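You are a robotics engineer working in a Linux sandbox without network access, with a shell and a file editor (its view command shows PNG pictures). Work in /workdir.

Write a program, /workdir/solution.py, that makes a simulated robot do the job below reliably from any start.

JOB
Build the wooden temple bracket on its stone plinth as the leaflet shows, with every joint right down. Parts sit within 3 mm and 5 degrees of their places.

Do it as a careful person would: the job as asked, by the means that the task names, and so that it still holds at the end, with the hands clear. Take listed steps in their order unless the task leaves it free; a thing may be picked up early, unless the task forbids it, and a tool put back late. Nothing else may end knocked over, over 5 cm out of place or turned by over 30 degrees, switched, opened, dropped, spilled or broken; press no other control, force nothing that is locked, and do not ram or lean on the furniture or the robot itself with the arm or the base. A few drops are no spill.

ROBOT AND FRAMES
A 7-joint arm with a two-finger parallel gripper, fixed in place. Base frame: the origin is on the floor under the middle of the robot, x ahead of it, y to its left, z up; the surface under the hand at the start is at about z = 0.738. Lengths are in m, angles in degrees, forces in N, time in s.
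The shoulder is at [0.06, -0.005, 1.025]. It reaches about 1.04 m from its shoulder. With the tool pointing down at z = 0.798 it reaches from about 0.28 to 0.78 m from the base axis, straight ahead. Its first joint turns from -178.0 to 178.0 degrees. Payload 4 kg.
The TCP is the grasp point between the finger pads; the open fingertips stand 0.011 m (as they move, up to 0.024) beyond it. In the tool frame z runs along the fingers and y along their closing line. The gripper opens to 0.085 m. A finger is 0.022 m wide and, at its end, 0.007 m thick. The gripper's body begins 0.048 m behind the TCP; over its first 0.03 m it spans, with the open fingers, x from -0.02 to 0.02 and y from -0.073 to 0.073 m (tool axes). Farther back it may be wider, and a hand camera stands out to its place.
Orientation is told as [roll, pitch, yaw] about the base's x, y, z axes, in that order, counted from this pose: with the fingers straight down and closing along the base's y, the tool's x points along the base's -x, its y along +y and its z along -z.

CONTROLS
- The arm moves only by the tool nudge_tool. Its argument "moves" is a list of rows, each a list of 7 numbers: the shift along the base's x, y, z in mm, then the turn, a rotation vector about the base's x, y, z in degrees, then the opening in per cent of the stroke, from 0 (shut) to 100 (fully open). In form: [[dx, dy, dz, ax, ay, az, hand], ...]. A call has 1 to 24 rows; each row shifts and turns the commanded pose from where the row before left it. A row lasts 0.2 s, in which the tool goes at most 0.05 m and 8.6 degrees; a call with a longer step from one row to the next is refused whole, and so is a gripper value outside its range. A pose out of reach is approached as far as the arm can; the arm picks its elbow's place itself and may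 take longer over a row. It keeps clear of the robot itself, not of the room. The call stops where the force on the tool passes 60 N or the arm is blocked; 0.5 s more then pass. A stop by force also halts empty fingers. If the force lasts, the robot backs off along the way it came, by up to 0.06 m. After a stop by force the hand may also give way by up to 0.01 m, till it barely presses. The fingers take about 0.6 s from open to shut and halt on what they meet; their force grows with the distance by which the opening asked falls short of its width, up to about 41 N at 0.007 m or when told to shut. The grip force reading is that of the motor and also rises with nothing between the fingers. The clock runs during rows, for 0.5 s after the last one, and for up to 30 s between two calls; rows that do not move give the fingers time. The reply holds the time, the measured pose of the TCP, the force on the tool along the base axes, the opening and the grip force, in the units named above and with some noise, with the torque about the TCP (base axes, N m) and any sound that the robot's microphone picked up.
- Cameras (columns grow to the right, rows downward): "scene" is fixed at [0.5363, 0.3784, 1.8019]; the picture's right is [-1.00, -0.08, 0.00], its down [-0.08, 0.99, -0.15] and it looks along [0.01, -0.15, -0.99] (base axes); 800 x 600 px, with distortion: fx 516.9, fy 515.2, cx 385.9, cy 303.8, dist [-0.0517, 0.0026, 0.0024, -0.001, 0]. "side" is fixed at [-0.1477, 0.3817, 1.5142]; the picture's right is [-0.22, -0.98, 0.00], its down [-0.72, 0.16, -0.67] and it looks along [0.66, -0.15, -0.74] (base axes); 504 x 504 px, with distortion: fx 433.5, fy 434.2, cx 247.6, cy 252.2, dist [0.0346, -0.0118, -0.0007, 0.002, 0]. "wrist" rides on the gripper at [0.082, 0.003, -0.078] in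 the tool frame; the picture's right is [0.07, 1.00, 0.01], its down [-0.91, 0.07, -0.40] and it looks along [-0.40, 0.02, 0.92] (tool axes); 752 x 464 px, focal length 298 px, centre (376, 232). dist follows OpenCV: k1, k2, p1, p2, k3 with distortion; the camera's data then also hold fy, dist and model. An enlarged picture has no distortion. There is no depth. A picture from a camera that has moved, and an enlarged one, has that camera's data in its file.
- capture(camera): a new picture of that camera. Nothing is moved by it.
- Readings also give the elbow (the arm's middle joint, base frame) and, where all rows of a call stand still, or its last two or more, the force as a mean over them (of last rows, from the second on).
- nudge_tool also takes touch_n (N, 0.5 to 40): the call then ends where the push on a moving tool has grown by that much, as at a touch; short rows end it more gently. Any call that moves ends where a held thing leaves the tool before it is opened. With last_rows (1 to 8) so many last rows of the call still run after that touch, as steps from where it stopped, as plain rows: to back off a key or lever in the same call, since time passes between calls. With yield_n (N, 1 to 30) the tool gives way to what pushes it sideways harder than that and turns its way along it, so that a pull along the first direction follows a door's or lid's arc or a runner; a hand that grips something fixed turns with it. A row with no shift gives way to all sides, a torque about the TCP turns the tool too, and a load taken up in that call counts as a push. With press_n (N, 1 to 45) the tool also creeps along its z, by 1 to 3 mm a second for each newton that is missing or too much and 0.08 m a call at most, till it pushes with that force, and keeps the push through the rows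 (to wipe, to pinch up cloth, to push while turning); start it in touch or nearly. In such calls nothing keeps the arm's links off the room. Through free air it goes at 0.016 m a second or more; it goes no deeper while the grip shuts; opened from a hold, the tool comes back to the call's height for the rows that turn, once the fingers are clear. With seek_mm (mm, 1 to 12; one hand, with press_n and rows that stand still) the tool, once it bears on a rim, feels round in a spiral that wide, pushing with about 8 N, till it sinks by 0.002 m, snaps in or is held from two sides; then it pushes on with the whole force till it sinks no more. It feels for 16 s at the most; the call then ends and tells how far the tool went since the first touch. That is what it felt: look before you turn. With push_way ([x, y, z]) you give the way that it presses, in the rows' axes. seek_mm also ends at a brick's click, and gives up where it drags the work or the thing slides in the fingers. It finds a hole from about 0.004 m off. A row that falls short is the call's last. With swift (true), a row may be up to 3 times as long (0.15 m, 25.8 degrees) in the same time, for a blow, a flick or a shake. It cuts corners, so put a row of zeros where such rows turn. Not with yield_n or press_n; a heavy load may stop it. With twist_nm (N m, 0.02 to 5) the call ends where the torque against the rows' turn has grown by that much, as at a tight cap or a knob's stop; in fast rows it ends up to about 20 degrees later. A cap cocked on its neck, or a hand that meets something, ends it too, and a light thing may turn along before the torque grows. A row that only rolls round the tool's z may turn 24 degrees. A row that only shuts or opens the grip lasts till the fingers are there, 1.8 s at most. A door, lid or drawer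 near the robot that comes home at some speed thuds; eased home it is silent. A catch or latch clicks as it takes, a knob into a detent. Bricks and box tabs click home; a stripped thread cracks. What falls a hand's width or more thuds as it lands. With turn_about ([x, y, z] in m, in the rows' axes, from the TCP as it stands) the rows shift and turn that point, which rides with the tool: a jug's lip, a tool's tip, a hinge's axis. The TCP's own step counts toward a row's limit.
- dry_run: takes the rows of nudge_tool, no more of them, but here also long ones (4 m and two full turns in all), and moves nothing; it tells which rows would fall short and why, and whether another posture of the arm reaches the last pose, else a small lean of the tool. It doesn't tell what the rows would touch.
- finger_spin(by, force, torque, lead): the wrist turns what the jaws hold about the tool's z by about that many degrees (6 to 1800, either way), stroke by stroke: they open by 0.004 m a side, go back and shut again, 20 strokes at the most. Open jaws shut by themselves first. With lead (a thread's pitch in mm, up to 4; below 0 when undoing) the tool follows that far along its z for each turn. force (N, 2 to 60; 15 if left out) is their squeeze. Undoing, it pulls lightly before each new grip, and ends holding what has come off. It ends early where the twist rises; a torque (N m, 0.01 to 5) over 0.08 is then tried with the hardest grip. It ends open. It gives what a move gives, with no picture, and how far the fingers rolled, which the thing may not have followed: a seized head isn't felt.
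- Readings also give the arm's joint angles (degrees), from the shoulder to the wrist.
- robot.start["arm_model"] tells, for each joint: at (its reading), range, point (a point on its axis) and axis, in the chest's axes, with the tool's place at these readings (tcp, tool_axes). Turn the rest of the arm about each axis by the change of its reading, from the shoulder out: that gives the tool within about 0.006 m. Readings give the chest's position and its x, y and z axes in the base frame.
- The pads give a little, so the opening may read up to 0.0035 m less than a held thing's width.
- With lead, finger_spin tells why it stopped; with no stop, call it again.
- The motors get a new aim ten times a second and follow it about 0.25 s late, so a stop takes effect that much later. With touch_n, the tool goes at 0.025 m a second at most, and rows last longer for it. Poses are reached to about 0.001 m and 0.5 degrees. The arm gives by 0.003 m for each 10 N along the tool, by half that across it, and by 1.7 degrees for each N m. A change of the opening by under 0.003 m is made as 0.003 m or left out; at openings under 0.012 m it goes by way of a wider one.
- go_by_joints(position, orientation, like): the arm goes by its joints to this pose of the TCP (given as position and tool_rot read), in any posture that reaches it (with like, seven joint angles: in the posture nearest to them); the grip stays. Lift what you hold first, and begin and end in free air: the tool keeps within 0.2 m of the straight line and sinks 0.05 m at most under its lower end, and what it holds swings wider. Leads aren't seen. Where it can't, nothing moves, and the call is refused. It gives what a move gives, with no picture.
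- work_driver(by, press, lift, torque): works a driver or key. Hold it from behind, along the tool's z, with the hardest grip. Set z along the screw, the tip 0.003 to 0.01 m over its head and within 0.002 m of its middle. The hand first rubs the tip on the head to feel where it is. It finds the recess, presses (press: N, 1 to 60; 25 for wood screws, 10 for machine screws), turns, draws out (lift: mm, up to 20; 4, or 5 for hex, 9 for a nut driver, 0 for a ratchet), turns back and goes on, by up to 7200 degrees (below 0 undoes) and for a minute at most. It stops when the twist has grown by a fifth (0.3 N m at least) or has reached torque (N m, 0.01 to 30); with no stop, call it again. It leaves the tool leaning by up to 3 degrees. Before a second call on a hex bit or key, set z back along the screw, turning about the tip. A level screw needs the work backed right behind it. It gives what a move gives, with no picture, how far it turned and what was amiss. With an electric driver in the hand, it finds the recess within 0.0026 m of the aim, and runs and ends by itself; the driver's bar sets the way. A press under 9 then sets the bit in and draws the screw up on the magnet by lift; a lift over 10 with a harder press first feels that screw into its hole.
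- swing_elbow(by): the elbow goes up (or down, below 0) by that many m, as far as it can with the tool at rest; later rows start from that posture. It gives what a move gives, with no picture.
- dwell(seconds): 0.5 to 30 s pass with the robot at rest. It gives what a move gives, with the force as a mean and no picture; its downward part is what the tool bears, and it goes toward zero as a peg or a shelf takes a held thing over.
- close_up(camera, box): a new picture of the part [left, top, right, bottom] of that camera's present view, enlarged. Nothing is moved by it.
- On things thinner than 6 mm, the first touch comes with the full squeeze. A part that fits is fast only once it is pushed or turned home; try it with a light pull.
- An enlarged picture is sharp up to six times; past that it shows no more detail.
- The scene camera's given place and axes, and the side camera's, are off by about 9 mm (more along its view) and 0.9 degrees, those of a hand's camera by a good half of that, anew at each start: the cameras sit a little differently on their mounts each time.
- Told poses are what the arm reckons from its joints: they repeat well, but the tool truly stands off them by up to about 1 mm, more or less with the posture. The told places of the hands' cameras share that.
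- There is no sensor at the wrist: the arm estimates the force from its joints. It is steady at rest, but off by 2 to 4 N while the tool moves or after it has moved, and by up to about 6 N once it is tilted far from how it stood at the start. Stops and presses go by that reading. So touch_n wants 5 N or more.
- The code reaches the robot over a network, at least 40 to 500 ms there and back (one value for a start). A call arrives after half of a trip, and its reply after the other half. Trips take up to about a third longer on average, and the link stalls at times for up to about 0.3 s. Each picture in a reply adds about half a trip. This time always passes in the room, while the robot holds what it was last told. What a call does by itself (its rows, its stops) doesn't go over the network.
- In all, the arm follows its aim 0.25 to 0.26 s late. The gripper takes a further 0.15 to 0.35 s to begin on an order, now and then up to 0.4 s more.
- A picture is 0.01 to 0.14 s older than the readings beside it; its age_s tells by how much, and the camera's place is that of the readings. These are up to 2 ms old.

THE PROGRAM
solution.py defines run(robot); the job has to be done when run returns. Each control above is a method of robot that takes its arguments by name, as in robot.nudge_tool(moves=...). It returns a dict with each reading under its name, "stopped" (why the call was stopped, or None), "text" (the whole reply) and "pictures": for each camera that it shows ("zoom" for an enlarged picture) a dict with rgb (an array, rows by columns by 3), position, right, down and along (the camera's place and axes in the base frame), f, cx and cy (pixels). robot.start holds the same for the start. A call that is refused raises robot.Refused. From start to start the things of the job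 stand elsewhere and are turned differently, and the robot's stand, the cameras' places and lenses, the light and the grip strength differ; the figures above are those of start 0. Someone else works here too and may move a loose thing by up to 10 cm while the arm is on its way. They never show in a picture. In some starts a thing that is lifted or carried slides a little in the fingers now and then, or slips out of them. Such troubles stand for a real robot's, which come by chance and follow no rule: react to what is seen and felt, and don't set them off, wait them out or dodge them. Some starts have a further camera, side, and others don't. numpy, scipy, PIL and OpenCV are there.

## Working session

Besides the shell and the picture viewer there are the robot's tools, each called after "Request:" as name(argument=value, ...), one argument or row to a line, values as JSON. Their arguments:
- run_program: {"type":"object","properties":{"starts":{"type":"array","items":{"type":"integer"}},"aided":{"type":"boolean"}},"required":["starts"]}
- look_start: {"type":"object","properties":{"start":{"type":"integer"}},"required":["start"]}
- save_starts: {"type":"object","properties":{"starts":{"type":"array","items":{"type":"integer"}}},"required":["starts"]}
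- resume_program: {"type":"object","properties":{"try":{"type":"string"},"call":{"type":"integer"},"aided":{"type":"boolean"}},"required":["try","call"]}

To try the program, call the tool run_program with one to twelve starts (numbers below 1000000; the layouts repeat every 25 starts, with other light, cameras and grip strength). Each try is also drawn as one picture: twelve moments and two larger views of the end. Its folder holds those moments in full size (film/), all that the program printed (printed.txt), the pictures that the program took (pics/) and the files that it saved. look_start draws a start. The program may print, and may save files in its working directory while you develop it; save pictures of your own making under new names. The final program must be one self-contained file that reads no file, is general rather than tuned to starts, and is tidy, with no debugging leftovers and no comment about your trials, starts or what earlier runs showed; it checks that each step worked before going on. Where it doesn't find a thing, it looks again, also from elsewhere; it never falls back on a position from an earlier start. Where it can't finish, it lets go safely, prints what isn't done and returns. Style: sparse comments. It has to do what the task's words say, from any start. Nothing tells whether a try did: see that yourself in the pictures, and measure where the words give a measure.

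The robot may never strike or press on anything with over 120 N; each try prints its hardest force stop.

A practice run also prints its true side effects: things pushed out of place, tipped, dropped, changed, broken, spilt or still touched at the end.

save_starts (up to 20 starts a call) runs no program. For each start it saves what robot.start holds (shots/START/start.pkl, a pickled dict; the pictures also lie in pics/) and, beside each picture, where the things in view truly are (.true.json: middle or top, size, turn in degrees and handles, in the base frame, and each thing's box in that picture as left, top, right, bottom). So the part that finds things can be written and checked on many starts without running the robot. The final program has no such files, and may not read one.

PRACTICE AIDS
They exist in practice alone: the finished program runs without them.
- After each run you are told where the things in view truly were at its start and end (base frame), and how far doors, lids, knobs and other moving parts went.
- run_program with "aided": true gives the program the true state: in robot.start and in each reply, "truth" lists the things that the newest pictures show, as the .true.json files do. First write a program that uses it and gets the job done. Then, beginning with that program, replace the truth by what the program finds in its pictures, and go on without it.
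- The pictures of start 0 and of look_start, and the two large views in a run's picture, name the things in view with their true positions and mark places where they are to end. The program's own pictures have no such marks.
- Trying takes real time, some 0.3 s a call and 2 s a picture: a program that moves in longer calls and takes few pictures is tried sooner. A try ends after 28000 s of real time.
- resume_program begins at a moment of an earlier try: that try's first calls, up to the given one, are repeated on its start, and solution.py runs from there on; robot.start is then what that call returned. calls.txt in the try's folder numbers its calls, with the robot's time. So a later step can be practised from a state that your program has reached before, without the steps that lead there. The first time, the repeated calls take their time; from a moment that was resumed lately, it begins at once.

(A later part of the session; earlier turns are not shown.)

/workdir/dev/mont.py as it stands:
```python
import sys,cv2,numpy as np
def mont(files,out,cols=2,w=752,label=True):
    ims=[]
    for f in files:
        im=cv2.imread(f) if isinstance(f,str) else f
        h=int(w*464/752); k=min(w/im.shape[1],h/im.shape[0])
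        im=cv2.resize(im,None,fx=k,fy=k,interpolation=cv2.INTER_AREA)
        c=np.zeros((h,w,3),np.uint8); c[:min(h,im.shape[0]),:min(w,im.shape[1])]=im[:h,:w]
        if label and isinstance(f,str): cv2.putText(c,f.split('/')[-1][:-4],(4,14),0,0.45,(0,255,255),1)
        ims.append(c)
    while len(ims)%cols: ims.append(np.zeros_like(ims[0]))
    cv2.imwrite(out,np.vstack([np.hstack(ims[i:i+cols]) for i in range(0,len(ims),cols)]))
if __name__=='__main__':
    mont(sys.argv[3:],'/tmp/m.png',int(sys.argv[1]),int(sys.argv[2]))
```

Request:
run_program(
  starts=[79,80,81,82,83,84,85,86,87,88,89,90],
)

```text
start 79: the program ran to its end; ended at 860 s after 502 calls; force stops 0; side effects: none; picture: runs/045_start79/film.png
truly, at the start (base frame, m): stone plinth middle [0.516, 0.271, 0.764], turned -161.0 degrees; round column middle [0.62, 0.417, 0.771], turned -22.0 degrees; large cross block middle [0.69, 0.15, 0.755], turned -64.0 degrees; short blue arm middle [0.208, 0.548, 0.755], turned -56.0 degrees; short green arm middle [0.309, 0.431, 0.755], turned -40.0 degrees; grooved block middle [0.779, 0.345, 0.749], turned -92.0 degrees; grooved block middle [0.368, 0.356, 0.749], turned 104.0 degrees; grooved block middle [0.67, 0.039, 0.749], turned 175.0 degrees; grooved block middle [0.627, 0.106, 0.749], turned 110.0 degrees; small cross block middle [0.494, 0.381, 0.749], turned 103.0 degrees; long blue arm middle [0.524, 0.498, 0.755], turned -133.0 degrees; long green arm middle [0.435, 0.485, 0.755], turned 49.0 degrees; grooved block middle [0.617, 0.311, 0.749], turned -171.0 degrees; grooved block middle [0.811, 0.079, 0.749], turned -161.0 degrees; grooved block middle [0.699, 0.418, 0.749], turned -154.0 degrees; grooved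 block middle [0.763, 0.225, 0.749], turned 86.0 degrees
truly, at the end (base frame, m): stone plinth middle [0.516, 0.271, 0.764], turned -161.0 degrees; round column middle [0.516, 0.27, 0.805], turned 19.0 degrees; large cross block middle [0.516, 0.27, 0.842], turned 109.0 degrees; short blue arm middle [0.516, 0.27, 0.86], turned 19.0 degrees; short green arm middle [0.516, 0.27, 0.86], turned 109.0 degrees; grooved block middle [0.595, 0.297, 0.916], turned -71.0 degrees; grooved block middle [0.558, 0.284, 0.879], turned -161.0 degrees; grooved block middle [0.544, 0.191, 0.916], turned -161.0 degrees; grooved block middle [0.531, 0.228, 0.879], turned -71.0 degrees; small cross block middle [0.516, 0.27, 0.879], turned -161.0 degrees; long blue arm middle [0.516, 0.27, 0.897], turned -161.0 degrees; long green arm middle [0.516, 0.27, 0.897], turned 109.0 degrees; grooved block middle [0.475, 0.256, 0.879], turned 19.0 degrees; grooved block middle [0.489, 0.348, 0.916], turned -161.0 degrees; grooved block middle [0.502, 0.311, 0.879], turned -71.0 degrees; grooved block middle [0.438, 0.242, 0.916], turned 108.0 degrees

start 80: the program ran to its end; ended at 827 s after 455 calls; force stops 0; side effects: none; picture: runs/045_start80/film.png
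truly, at the start (base frame, m): stone plinth middle [0.558, 0.377, 0.775], turned -14.0 degrees; round column middle [0.614, 0.115, 0.783], turned 0.0 degrees; large cross block middle [0.718, 0.352, 0.766], turned 37.0 degrees; short blue arm middle [0.352, 0.319, 0.766], turned 140.0 degrees; short green arm middle [0.169, 0.378, 0.766], turned 150.0 degrees; grooved block middle [0.398, 0.229, 0.76], turned 123.0 degrees; grooved block middle [0.693, 0.124, 0.76], turned -49.0 degrees; grooved block middle [0.679, 0.057, 0.76], turned -47.0 degrees; grooved block middle [0.526, 0.083, 0.76], turned 26.0 degrees; small cross block middle [0.547, 0.198, 0.76], turned 80.0 degrees; long blue arm middle [0.336, 0.515, 0.766], turned 57.0 degrees; long green arm middle [0.23, 0.566, 0.766], turned 45.0 degrees; grooved block middle [0.752, 0.212, 0.76], turned 114.0 degrees; grooved block middle [0.474, 0.218, 0.76], turned -78.0 degrees; grooved block middle [0.791, 0.101, 0.76], turned 28.0 degrees; grooved block middle [0.651, 0.278, 0.76], turned -63.0 degrees
truly, at the end (base frame, m): stone plinth middle [0.558, 0.377, 0.775], turned -14.0 degrees; round column middle [0.558, 0.377, 0.82], turned -15.0 degrees; large cross block middle [0.558, 0.378, 0.859], turned 75.0 degrees; short blue arm middle [0.558, 0.377, 0.878], turned -15.0 degrees; short green arm middle [0.558, 0.378, 0.878], turned -105.0 degrees; grooved block middle [0.569, 0.422, 0.899], turned -104.0 degrees; grooved block middle [0.643, 0.355, 0.938], turned 75.0 degrees; grooved block middle [0.579, 0.463, 0.938], turned 166.0 degrees; grooved block middle [0.472, 0.4, 0.938], turned -105.0 degrees; small cross block middle [0.558, 0.377, 0.899], turned -15.0 degrees; long blue arm middle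 [0.557, 0.377, 0.917], turned -15.0 degrees; long green arm middle [0.558, 0.378, 0.917], turned -104.0 degrees; grooved block middle [0.546, 0.333, 0.899], turned -105.0 degrees; grooved block middle [0.513, 0.389, 0.899], turned -15.0 degrees; grooved block middle [0.535, 0.292, 0.938], turned 166.0 degrees; grooved block middle [0.603, 0.365, 0.899], turned 165.0 degrees

start 81: the program ran to its end; ended at 717 s after 416 calls; force stops 0; side effects: none; picture: runs/045_start81/film.png
truly, at the start (base frame, m): stone plinth middle [0.645, 0.318, 0.765], turned -50.0 degrees; round column middle [0.468, 0.193, 0.772], turned -144.0 degrees; large cross block middle [0.56, 0.212, 0.756], turned 75.0 degrees; short blue arm middle [0.323, 0.258, 0.756], turned -33.0 degrees; short green arm middle [0.208, 0.377, 0.756], turned -42.0 degrees; grooved block middle [0.444, 0.312, 0.751], turned 179.0 degrees; grooved block middle [0.732, -0.039, 0.751], turned -3.0 degrees; grooved block middle [0.686, 0.063, 0.751], turned -21.0 degrees; grooved block middle [0.542, 0.082, 0.751], turned 153.0 degrees; small cross block middle [0.496, 0.128, 0.751], turned -71.0 degrees; long blue arm middle [0.386, 0.573, 0.756], turned -140.0 degrees; long green arm middle [0.355, 0.319, 0.756], turned -39.0 degrees; grooved block middle [0.776, -0.065, 0.751], turned -122.0 degrees; grooved block middle [0.728, 0.149, 0.751], turned 133.0 degrees; grooved block middle [0.733, -0.116, 0.751], turned 62.0 degrees; grooved block middle [0.895, 0.238, 0.751], turned 101.0 degrees
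truly, at the end (base frame, m): stone plinth middle [0.645, 0.318, 0.765], turned -50.0 degrees; round column middle [0.645, 0.318, 0.805], turned 131.0 degrees; large cross block middle [0.645, 0.318, 0.841], turned -50.0 degrees; short blue arm middle [0.645, 0.319, 0.859], turned -50.0 degrees; short green arm middle [0.645, 0.318, 0.859], turned 40.0 degrees; grooved block middle [0.618, 0.351, 0.877], turned 130.0 degrees; grooved block middle [0.593, 0.381, 0.913], turned 41.0 degrees; grooved block middle [0.612, 0.291, 0.877], turned 40.0 degrees; grooved block middle [0.677, 0.346, 0.877], turned -139.0 degrees; small cross block middle [0.645, 0.319, 0.877], turned -140.0 degrees; long blue arm middle [0.645, 0.319, 0.894], turned 130.0 degrees; long green arm middle [0.645, 0.319, 0.894], turned 40.0 degrees; grooved block middle [0.707, 0.371, 0.913], turned -50.0 degrees; grooved block middle [0.672, 0.287, 0.877], turned 130.0 degrees; grooved block middle [0.583, 0.266, 0.913], turned 130.0 degrees; grooved block middle [0.697, 0.257, 0.913], turned 41.0 degrees

start 82: the program ran to its end; ended at 732 s after 442 calls; force stops 0; side effects: none; picture: runs/045_start82/film.png
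truly, at the start (base frame, m): stone plinth middle [0.622, 0.314, 0.755], turned -18.0 degrees; round column middle [0.503, 0.174, 0.761], turned 168.0 degrees; large cross block middle [0.788, 0.16, 0.746], turned 114.0 degrees; short blue arm middle [0.351, 0.244, 0.746], turned -49.0 degrees; short green arm middle [0.253, 0.373, 0.746], turned -73.0 degrees; grooved block middle [0.845, 0.269, 0.741], turned 14.0 degrees; grooved block middle [0.793, -0.038, 0.741], turned 157.0 degrees; grooved block middle [0.866, 0.088, 0.741], turned 80.0 degrees; grooved block middle [0.601, 0.054, 0.741], turned -131.0 degrees; small cross block middle [0.505, 0.291, 0.741], turned -64.0 degrees; long blue arm middle [0.343, 0.546, 0.746], turned -137.0 degrees; long green arm middle [0.299, 0.562, 0.746], turned 38.0 degrees; grooved block middle [0.646, 0.124, 0.741], turned -69.0 degrees; grooved block middle [0.735, 0.251, 0.741], turned 22.0 degrees; grooved block middle [0.66, 0.015, 0.741], turned -42.0 degrees; grooved block middle [0.648, 0.185, 0.741], turned -173.0 degrees
truly, at the end (base frame, m): stone plinth middle [0.622, 0.314, 0.755], turned -18.0 degrees; round column middle [0.622, 0.314, 0.794], turned 162.0 degrees; large cross block middle [0.623, 0.314, 0.828], turned 161.0 degrees; short blue arm middle [0.623, 0.314, 0.845], turned -18.0 degrees; short green arm middle [0.623, 0.314, 0.845], turned 71.0 degrees; grooved block middle [0.61, 0.276, 0.862], turned 72.0 degrees; grooved block middle [0.598, 0.241, 0.897], turned 162.0 degrees; grooved block middle [0.648, 0.388, 0.897], turned 162.0 degrees; grooved block middle [0.697, 0.29, 0.897], turned 73.0 degrees; small cross block middle [0.623, 0.314, 0.862], turned -108.0 degrees; long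 blue arm middle [0.623, 0.314, 0.879], turned 162.0 degrees; long green arm middle [0.623, 0.314, 0.879], turned -109.0 degrees; grooved block middle [0.636, 0.353, 0.862], turned 71.0 degrees; grooved block middle [0.661, 0.302, 0.862], turned -18.0 degrees; grooved block middle [0.549, 0.339, 0.897], turned 73.0 degrees; grooved block middle [0.584, 0.327, 0.862], turned -18.0 degrees

start 83: the program ran to its end; ended at 751 s after 430 calls; force stops 0; side effects: none; picture: runs/045_start83/film.png
truly, at the start (base frame, m): stone plinth middle [0.644, 0.269, 0.761], turned -161.0 degrees; round column middle [0.712, 0.373, 0.768], turned -95.0 degrees; large cross block middle [0.653, 0.113, 0.752], turned -5.0 degrees; short blue arm middle [0.278, 0.425, 0.752], turned 106.0 degrees; short green arm middle [0.469, 0.24, 0.752], turned -70.0 degrees; grooved block middle [0.874, 0.109, 0.747], turned 62.0 degrees; grooved block middle [0.83, 0.028, 0.747], turned 116.0 degrees; grooved block middle [0.778, -0.074, 0.747], turned -174.0 degrees; grooved block middle [0.838, -0.052, 0.747], turned -3.0 degrees; small cross block middle [0.588, 0.093, 0.747], turned 22.0 degrees; long blue arm middle [0.611, 0.38, 0.752], turned 28.0 degrees; long green arm middle [0.455, 0.459, 0.752], turned 36.0 degrees; grooved block middle [0.669, 0.047, 0.747], turned -25.0 degrees; grooved block middle [0.75, 0.121, 0.747], turned -106.0 degrees; grooved block middle [0.764, 0.341, 0.747], turned -86.0 degrees; grooved block middle [0.555, 0.17, 0.747], turned -75.0 degrees
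truly, at the end (base frame, m): stone plinth middle [0.644, 0.269, 0.761], turned -161.0 degrees; round column middle [0.644, 0.269, 0.802], turned -161.0 degrees; large cross block middle [0.644, 0.269, 0.838], turned 19.0 degrees; short blue arm middle [0.644, 0.269, 0.856], turned -161.0 degrees; short green arm middle [0.644, 0.269, 0.856], turned 109.0 degrees; grooved block middle [0.566, 0.241, 0.91], turned 109.0 degrees; grooved block middle [0.721, 0.296, 0.91], turned 109.0 degrees; grooved block middle [0.671, 0.191, 0.91], turned -161.0 degrees; grooved block middle [0.618, 0.346, 0.91], turned 19.0 degrees; small cross block middle [0.644, 0.269, 0.874], turned -71.0 degrees; long blue arm middle [0.644, 0.269, 0.891], turned 19.0 degrees; long green arm middle [0.644, 0.269, 0.891], turned 109.0 degrees; grooved block middle [0.63, 0.309, 0.874], turned 109.0 degrees; grooved block middle [0.658, 0.228, 0.874], turned -71.0 degrees; grooved block middle [0.685, 0.283, 0.874], turned 19.0 degrees; grooved block middle [0.603, 0.254, 0.874], turned 19.0 degrees

start 84: the program ran to its end; ended at 871 s after 441 calls; force stops 0; side effects: none; picture: runs/045_start84/film.png
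truly, at the start (base frame, m): stone plinth middle [0.432, 0.208, 0.762], turned 169.0 degrees; round column middle [0.767, 0.255, 0.77], turned 49.0 degrees; large cross block middle [0.633, 0.004, 0.753], turned -114.0 degrees; short blue arm middle [0.533, 0.409, 0.753], turned 69.0 degrees; short green arm middle [0.21, 0.322, 0.753], turned 122.0 degrees; grooved block middle [0.299, 0.176, 0.747], turned -28.0 degrees; grooved block middle [0.535, 0.036, 0.747], turned 55.0 degrees; grooved block middle [0.63, -0.087, 0.747], turned 138.0 degrees; grooved block middle [0.606, 0.238, 0.747], turned 71.0 degrees; small cross block middle [0.466, 0.02, 0.747], turned 154.0 degrees; long blue arm middle [0.382, 0.414, 0.753], turned 44.0 degrees; long green arm middle [0.336, 0.305, 0.753], turned 43.0 degrees; grooved block middle [0.562, 0.321, 0.747], turned -52.0 degrees; grooved block middle [0.735, -0.002, 0.747], turned 107.0 degrees; grooved block middle [0.739, 0.154, 0.747], turned -129.0 degrees; grooved block middle [0.589, 0.159, 0.747], turned 56.0 degrees
truly, at the end (base frame, m): stone plinth middle [0.432, 0.208, 0.762], turned 169.0 degrees; round column middle [0.432, 0.207, 0.807], turned 79.0 degrees; large cross block middle [0.432, 0.208, 0.846], turned 79.0 degrees; short blue arm middle [0.432, 0.208, 0.865], turned -10.0 degrees; short green arm middle [0.432, 0.208, 0.865], turned -100.0 degrees; grooved block middle [0.386, 0.216, 0.886], turned -10.0 degrees; grooved block middle [0.345, 0.224, 0.925], turned -100.0 degrees; grooved block middle [0.416, 0.121, 0.925], turned -11.0 degrees; grooved block middle [0.44, 0.253, 0.886], turned -100.0 degrees; small cross block middle [0.432, 0.208, 0.886], turned -10.0 degrees; long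 blue arm middle [0.432, 0.208, 0.904], turned -11.0 degrees; long green arm middle [0.432, 0.208, 0.904], turned 80.0 degrees; grooved block middle [0.424, 0.162, 0.886], turned 80.0 degrees; grooved block middle [0.448, 0.295, 0.925], turned 169.0 degrees; grooved block middle [0.519, 0.192, 0.925], turned -100.0 degrees; grooved block middle [0.478, 0.199, 0.886], turned 170.0 degrees

start 85: the program ran to its end; ended at 686 s after 429 calls; force stops 0; side effects: none; picture: runs/045_start85/film.png
truly, at the start (base frame, m): stone plinth middle [0.538, 0.29, 0.757], turned 180.0 degrees; round column middle [0.344, 0.206, 0.764], turned 54.0 degrees; large cross block middle [0.637, 0.027, 0.747], turned -153.0 degrees; short blue arm middle [0.322, 0.622, 0.748], turned -77.0 degrees; short green arm middle [0.315, 0.342, 0.747], turned -86.0 degrees; grooved block middle [0.592, -0.073, 0.742], turned 105.0 degrees; grooved block middle [0.721, 0.081, 0.742], turned -37.0 degrees; grooved block middle [0.453, -0.044, 0.742], turned 40.0 degrees; grooved block middle [0.577, 0.169, 0.742], turned 130.0 degrees; small cross block middle [0.592, 0.11, 0.742], turned 10.0 degrees; long blue arm middle [0.516, 0.577, 0.748], turned -179.0 degrees; long green arm middle [0.42, 0.474, 0.747], turned -9.0 degrees; grooved block middle [0.718, 0.155, 0.742], turned 54.0 degrees; grooved block middle [0.495, 0.052, 0.742], turned -6.0 degrees; grooved block middle [0.41, 0.096, 0.742], turned -46.0 degrees; grooved block middle [0.517, 0.144, 0.742], turned 147.0 degrees
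truly, at the end (base frame, m): stone plinth middle [0.538, 0.29, 0.757], turned 180.0 degrees; round column middle [0.539, 0.289, 0.799], turned -90.0 degrees; large cross block middle [0.539, 0.29, 0.837], turned -1.0 degrees; short blue arm middle [0.539, 0.289, 0.856], turned 179.0 degrees; short green arm middle [0.539, 0.289, 0.856], turned 89.0 degrees; grooved block middle [0.539, 0.374, 0.913], turned -180.0 degrees; grooved block middle [0.625, 0.288, 0.913], turned -91.0 degrees; grooved block middle [0.538, 0.204, 0.913], turned -1.0 degrees; grooved block middle [0.494, 0.29, 0.875], turned 180.0 degrees; small cross block middle [0.539, 0.289, 0.875], turned -91.0 degrees; long blue arm middle [0.539, 0.289, 0.893], turned 179.0 degrees; long green arm middle [0.539, 0.289, 0.893], turned 90.0 degrees; grooved block middle [0.538, 0.244, 0.875], turned 90.0 degrees; grooved block middle [0.454, 0.291, 0.913], turned 89.0 degrees; grooved block middle [0.539, 0.334, 0.875], turned 90.0 degrees; grooved block middle [0.584, 0.289, 0.875], turned 179.0 degrees

start 86: the program ran to its end; ended at 986 s after 450 calls; force stops 0; side effects: none; picture: runs/045_start86/film.png
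truly, at the start (base frame, m): stone plinth middle [0.605, 0.214, 0.765], turned -29.0 degrees; round column middle [0.696, -0.146, 0.772], turned 66.0 degrees; large cross block middle [0.517, 0.121, 0.756], turned 80.0 degrees; short blue arm middle [0.263, 0.557, 0.756], turned -134.0 degrees; short green arm middle [0.16, 0.39, 0.756], turned 131.0 degrees; grooved block middle [0.796, 0.036, 0.751], turned -118.0 degrees; grooved block middle [0.31, 0.254, 0.751], turned -73.0 degrees; grooved block middle [0.714, -0.013, 0.751], turned -42.0 degrees; grooved block middle [0.578, 0.064, 0.751], turned -115.0 degrees; small cross block middle [0.663, 0.024, 0.751], turned -103.0 degrees; long blue arm middle [0.53, 0.308, 0.756], turned 57.0 degrees; long green arm middle [0.409, 0.417, 0.756], turned 50.0 degrees; grooved block middle [0.791, -0.032, 0.751], turned -10.0 degrees; grooved block middle [0.473, 0.011, 0.751], turned -99.0 degrees; grooved block middle [0.63, -0.052, 0.751], turned -103.0 degrees; grooved block middle [0.412, 0.073, 0.751], turned 4.0 degrees
truly, at the end (base frame, m): stone plinth middle [0.605, 0.214, 0.765], turned -29.0 degrees; round column middle [0.605, 0.215, 0.806], turned 62.0 degrees; large cross block middle [0.605, 0.215, 0.842], turned -28.0 degrees; short blue arm middle [0.606, 0.215, 0.86], turned -28.0 degrees; short green arm middle [0.606, 0.215, 0.86], turned -118.0 degrees; grooved block middle [0.678, 0.176, 0.914], turned -118.0 degrees; grooved block middle [0.643, 0.287, 0.914], turned 152.0 degrees; grooved block middle [0.586, 0.177, 0.879], turned 63.0 degrees; grooved block middle [0.643, 0.195, 0.879], turned -28.0 degrees; small cross block middle [0.605, 0.215, 0.879], turned 152.0 degrees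; long blue arm middle [0.605, 0.215, 0.895], turned 152.0 degrees; long green arm middle [0.605, 0.214, 0.895], turned 63.0 degrees; grooved block middle [0.568, 0.142, 0.914], turned -28.0 degrees; grooved block middle [0.625, 0.253, 0.879], turned 63.0 degrees; grooved block middle [0.533, 0.253, 0.914], turned -118.0 degrees; grooved block middle [0.568, 0.235, 0.879], turned 152.0 degrees

start 87: the program ran to its end; ended at 1067 s after 498 calls; force stops 0; side effects: none; picture: runs/045_start87/film.png
truly, at the start (base frame, m): stone plinth middle [0.569, 0.363, 0.769], turned 151.0 degrees; round column middle [0.639, 0.474, 0.776], turned -14.0 degrees; large cross block middle [0.766, 0.369, 0.759], turned -136.0 degrees; short blue arm middle [0.141, 0.564, 0.759], turned -62.0 degrees; short green arm middle [0.247, 0.437, 0.759], turned 114.0 degrees; grooved block middle [0.502, 0.205, 0.754], turned 150.0 degrees; grooved block middle [0.618, 0.149, 0.754], turned 18.0 degrees; grooved block middle [0.644, 0.234, 0.754], turned 71.0 degrees; grooved block middle [0.727, 0.238, 0.754], turned -7.0 degrees; small cross block middle [0.451, 0.405, 0.754], turned 34.0 degrees; long blue arm middle [0.225, 0.562, 0.759], turned -51.0 degrees; long green arm middle [0.411, 0.495, 0.759], turned 45.0 degrees; grooved block middle [0.566, 0.121, 0.754], turned -39.0 degrees; grooved block middle [0.492, 0.496, 0.754], turned -4.0 degrees; grooved block middle [0.815, 0.285, 0.754], turned 141.0 degrees; grooved block middle [0.645, 0.03, 0.754], turned -93.0 degrees
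truly, at the end (base frame, m): stone plinth middle [0.569, 0.363, 0.769], turned 151.0 degrees; round column middle [0.569, 0.363, 0.812], turned 62.0 degrees; large cross block middle [0.569, 0.363, 0.85], turned -118.0 degrees; short blue arm middle [0.569, 0.363, 0.869], turned -28.0 degrees; short green arm middle [0.569, 0.363, 0.869], turned -118.0 degrees; grooved block middle [0.548, 0.323, 0.889], turned -118.0 degrees; grooved block middle [0.493, 0.404, 0.927], turned 62.0 degrees; grooved block middle [0.529, 0.384, 0.889], turned 152.0 degrees; grooved block middle [0.59, 0.403, 0.889], turned 62.0 degrees; small cross block middle [0.569, 0.363, 0.889], turned 152.0 degrees; long blue arm middle [0.569, 0.363, 0.907], turned 152.0 degrees; long green arm middle [0.569, 0.364, 0.907], turned 62.0 degrees; grooved block middle [0.645, 0.323, 0.927], turned 61.0 degrees; grooved block middle [0.609, 0.342, 0.889], turned -28.0 degrees; grooved block middle [0.529, 0.287, 0.927], turned 152.0 degrees; grooved block middle [0.609, 0.44, 0.927], turned -28.0 degrees

start 88: the program ran to its end; ended at 800 s after 465 calls; force stops 0; side effects: none; picture: runs/045_start88/film.png
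truly, at the start (base frame, m): stone plinth middle [0.553, 0.311, 0.76], turned 58.0 degrees; round column middle [0.774, -0.076, 0.768], turned -35.0 degrees; large cross block middle [0.569, 0.134, 0.751], turned -165.0 degrees; short blue arm middle [0.351, 0.294, 0.751], turned 126.0 degrees; short green arm middle [0.252, 0.442, 0.751], turned -176.0 degrees; grooved block middle [0.565, 0.025, 0.746], turned 86.0 degrees; grooved block middle [0.488, 0.15, 0.746], turned 66.0 degrees; grooved block middle [0.741, 0.002, 0.746], turned -65.0 degrees; grooved block middle [0.636, 0.205, 0.746], turned 179.0 degrees; small cross block middle [0.665, -0.042, 0.746], turned 163.0 degrees; long blue arm middle [0.478, 0.469, 0.751], turned -146.0 degrees; long green arm middle [0.438, 0.516, 0.751], turned 48.0 degrees; grooved block middle [0.905, 0.164, 0.746], turned 16.0 degrees; grooved block middle [0.673, 0.067, 0.746], turned 164.0 degrees; grooved block middle [0.732, 0.169, 0.746], turned -130.0 degrees; grooved block middle [0.823, 0.118, 0.746], turned 8.0 degrees
truly, at the end (base frame, m): stone plinth middle [0.553, 0.311, 0.76], turned 58.0 degrees; round column middle [0.553, 0.311, 0.803], turned 58.0 degrees; large cross block middle [0.553, 0.312, 0.841], turned 149.0 degrees; short blue arm middle [0.553, 0.311, 0.86], turned -121.0 degrees; short green arm middle [0.553, 0.311, 0.86], turned -31.0 degrees; grooved block middle [0.597, 0.384, 0.918], turned 148.0 degrees; grooved block middle [0.529, 0.273, 0.88], turned -121.0 degrees; grooved block middle [0.479, 0.356, 0.918], turned -122.0 degrees; grooved block middle [0.577, 0.35, 0.88], turned 59.0 degrees; small cross block middle [0.553, 0.311, 0.88], turned 59.0 degrees; long blue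 arm middle [0.553, 0.311, 0.898], turned -121.0 degrees; long green arm middle [0.553, 0.311, 0.898], turned -31.0 degrees; grooved block middle [0.626, 0.266, 0.918], turned 58.0 degrees; grooved block middle [0.591, 0.287, 0.88], turned -32.0 degrees; grooved block middle [0.514, 0.334, 0.88], turned 149.0 degrees; grooved block middle [0.508, 0.237, 0.918], turned -32.0 degrees

start 89: the program ran to its end; ended at 856 s after 471 calls; force stops 0; side effects: none; picture: runs/045_start89/film.png
truly, at the start (base frame, m): stone plinth middle [0.512, 0.301, 0.761], turned -37.0 degrees; round column middle [0.807, 0.269, 0.768], turned -134.0 degrees; large cross block middle [0.664, 0.121, 0.752], turned 174.0 degrees; short blue arm middle [0.277, 0.333, 0.752], turned 49.0 degrees; short green arm middle [0.135, 0.419, 0.752], turned -84.0 degrees; grooved block middle [0.561, 0.125, 0.746], turned -62.0 degrees; grooved block middle [0.695, -0.069, 0.746], turned -41.0 degrees; grooved block middle [0.831, 0.331, 0.746], turned -125.0 degrees; grooved block middle [0.566, 0.018, 0.746], turned 130.0 degrees; small cross block middle [0.797, 0.016, 0.746], turned -28.0 degrees; long blue arm middle [0.283, 0.528, 0.752], turned -134.0 degrees; long green arm middle [0.443, 0.214, 0.752], turned -45.0 degrees; grooved block middle [0.749, 0.048, 0.746], turned -176.0 degrees; grooved block middle [0.656, 0.351, 0.746], turned 4.0 degrees; grooved block middle [0.617, 0.245, 0.746], turned -61.0 degrees; grooved block middle [0.721, 0.194, 0.746], turned 83.0 degrees
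truly, at the end (base frame, m): stone plinth middle [0.512, 0.301, 0.761], turned -37.0 degrees; round column middle [0.513, 0.301, 0.804], turned -127.0 degrees; large cross block middle [0.513, 0.301, 0.842], turned 53.0 degrees; short blue arm middle [0.513, 0.3, 0.861], turned -37.0 degrees; short green arm middle [0.513, 0.301, 0.861], turned 53.0 degrees; grooved block middle [0.54, 0.337, 0.881], turned 53.0 degrees; grooved block middle [0.461, 0.231, 0.919], turned 143.0 degrees; grooved block middle [0.445, 0.353, 0.919], turned -127.0 degrees; grooved block middle [0.582, 0.248, 0.919], turned -127.0 degrees; small cross block middle [0.513, 0.3, 0.881], turned 53.0 degrees; long blue arm middle [0.513, 0.3, 0.899], turned -37.0 degrees; long green arm middle [0.513, 0.3, 0.899], turned 53.0 degrees; grooved block middle [0.564, 0.37, 0.919], turned 143.0 degrees; grooved block middle [0.477, 0.328, 0.881], turned -37.0 degrees; grooved block middle [0.549, 0.273, 0.881], turned 142.0 degrees; grooved block middle [0.486, 0.265, 0.881], turned 53.0 degrees

start 90: the program ran to its end; ended at 677 s after 409 calls; force stops 0; side effects: none; picture: runs/045_start90/film.png
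truly, at the start (base frame, m): stone plinth middle [0.481, 0.308, 0.761], turned -31.0 degrees; round column middle [0.675, 0.181, 0.768], turned -147.0 degrees; large cross block middle [0.587, 0.378, 0.752], turned 84.0 degrees; short blue arm middle [0.4, 0.179, 0.752], turned 133.0 degrees; short green arm middle [0.196, 0.353, 0.752], turned -34.0 degrees; grooved block middle [0.782, 0.349, 0.748], turned 95.0 degrees; grooved block middle [0.813, 0.242, 0.748], turned -86.0 degrees; grooved block middle [0.732, 0.173, 0.748], turned 148.0 degrees; grooved block middle [0.566, 0.45, 0.748], turned 47.0 degrees; small cross block middle [0.704, 0.076, 0.748], turned -17.0 degrees; long blue arm middle [0.409, 0.386, 0.752], turned -135.0 degrees; long green arm middle [0.194, 0.57, 0.752], turned 57.0 degrees; grooved block middle [0.683, -0.027, 0.748], turned 61.0 degrees; grooved block middle [0.518, 0.094, 0.748], turned 161.0 degrees; grooved block middle [0.599, 0.286, 0.748], turned -175.0 degrees; grooved block middle [0.53, 0.195, 0.748], turned -58.0 degrees
truly, at the end (base frame, m): stone plinth middle [0.481, 0.308, 0.761], turned -31.0 degrees; round column middle [0.482, 0.309, 0.801], turned 149.0 degrees; large cross block middle [0.481, 0.309, 0.837], turned -32.0 degrees; short blue arm middle [0.482, 0.309, 0.854], turned -32.0 degrees; short green arm middle [0.482, 0.309, 0.854], turned 58.0 degrees; grooved block middle [0.413, 0.352, 0.908], turned 59.0 degrees; grooved block middle [0.524, 0.378, 0.908], turned -31.0 degrees; grooved block middle [0.55, 0.268, 0.908], turned 59.0 degrees; grooved block middle [0.504, 0.345, 0.873], turned 58.0 degrees; small cross block middle [0.482, 0.309, 0.873], turned 59.0 degrees; long blue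 arm middle [0.482, 0.309, 0.889], turned 149.0 degrees; long green arm middle [0.482, 0.309, 0.889], turned 58.0 degrees; grooved block middle [0.439, 0.241, 0.908], turned -31.0 degrees; grooved block middle [0.459, 0.273, 0.873], turned -122.0 degrees; grooved block middle [0.518, 0.287, 0.873], turned 149.0 degrees; grooved block middle [0.446, 0.331, 0.873], turned -31.0 degrees
```

```bash
cd /workdir; for d in runs/045_start*; do echo "$d: printed=[$(cat $d/printed.txt | head -3)] $(ls $d | tr '\n' ' ')"; done; ls runs/045_start79/film; python - <<'E'
from PIL import Image
print(Image.open('runs/045_start79/film.png').size)
E
tail -12 runs/045_start79/calls.txt | cut -c1-250; grep -il "thud\|click\|crack" runs/045_start*/calls.txt
```

```text
runs/045_start79: printed=[] calls.txt film film.png pics printed.txt solution.py 
runs/045_start80: printed=[] calls.txt film film.png pics printed.txt solution.py 
runs/045_start81: printed=[] calls.txt film film.png pics printed.txt solution.py 
runs/045_start82: printed=[] calls.txt film film.png pics printed.txt solution.py 
runs/045_start83: printed=[] calls.txt film film.png pics printed.txt solution.py 
runs/045_start84: printed=[] calls.txt film film.png pics printed.txt solution.py 
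runs/045_start85: printed=[] calls.txt film film.png pics printed.txt solution.py 
runs/045_start86: printed=[] calls.txt film film.png pics printed.txt solution.py 
runs/045_start87: printed=[] calls.txt film film.png pics printed.txt solution.py 
runs/045_start88: printed=[] calls.txt film film.png pics printed.txt solution.py 
runs/045_start89: printed=[] calls.txt film film.png pics printed.txt solution.py 
runs/045_start90: printed=[] calls.txt film film.png pics printed.txt solution.py 
00_0s.png
01_34s.png
02_68s.png
03_106s.png
04_140s.png
05_215s.png
06_270s.png
07_372s.png
08_469s.png
09_581s.png
10_796s.png
11_860s.png
(1280, 1000)
491 831.8 s nudge_tool
492 831.8 s close_up
493 833.1 s nudge_tool
494 835.6 s nudge_tool
495 835.7 s close_up
496 839.8 s nudge_tool
497 839.8 s close_up
498 845.4 s nudge_tool
499 849.2 s nudge_tool
500 849.2 s close_up
501 855.8 s nudge_tool
502 860.4 s nudge_tool
```

View /workdir/runs/045_start79/film.png

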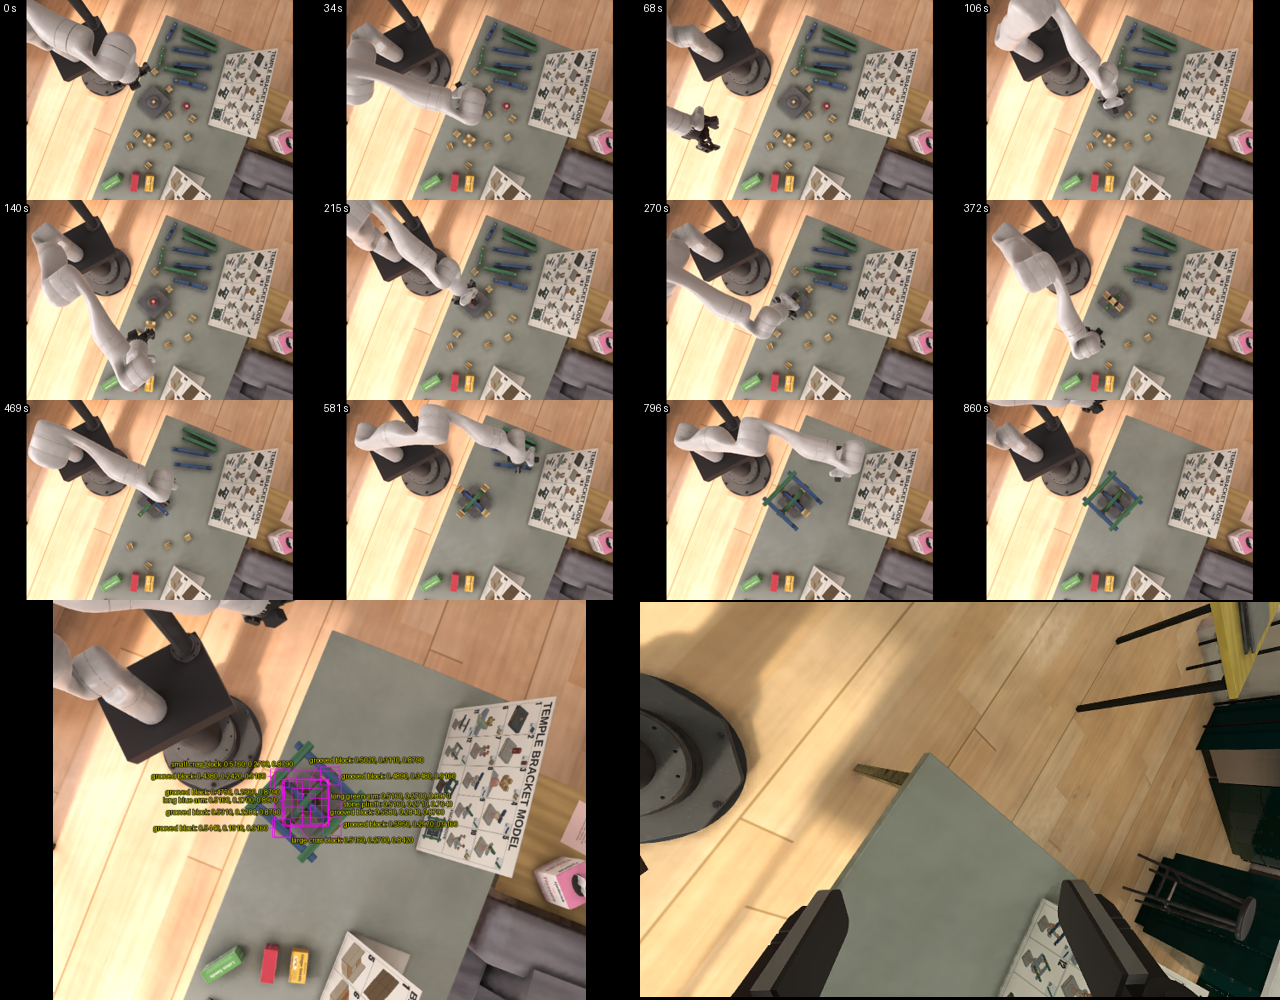

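```bash
cd /workdir; ls runs/045_start79/pics | tail -8; cat runs/045_start79/pics/$(ls runs/045_start79/pics | grep json | tail -1); F=""; for k in 79 80 81 82 83 84; do F="$F $(ls runs/045_start$k/pics/*.png | tail -2 | head -1)"; done; python dev/mont.py 2 750 $F; cp /tmp/m.png /tmp/m1.png; F=""; for k in 85 86 87 88 89 90; do F="$F $(ls runs/045_start$k/pics/*.png | tail -2 | head -1)"; done; python dev/mont.py 2 750 $F; cp /tmp/m.png /tmp/m2.png; for k in 79 80 81 82 83 84 85 86 87 88 89 90; do echo $k $(ls runs/045_start$k/pics/*.png | wc -l) $(grep -c "close_up\|capture" runs/045_start$k/calls.txt); done
```

```text
538_zoom.json
538_zoom.png
541_zoom.json
541_zoom.png
544_zoom.json
544_zoom.png
547_zoom.json
547_zoom.png
{"position": [0.4479, 0.1451, 1.1195], "right": [-0.864, 0.5028, 0.0295], "down": [0.4203, 0.6875, 0.5921], "along": [0.2775, 0.524, -0.8053], "f": 417.5, "cx": 385.7, "cy": 321.9, "age_s": 0.043}79 163 160
80 148 145
81 138 135
82 138 135
83 143 140
84 146 143
85 141 138
86 146 143
87 164 161
88 150 147
89 151 148
90 134 131
```

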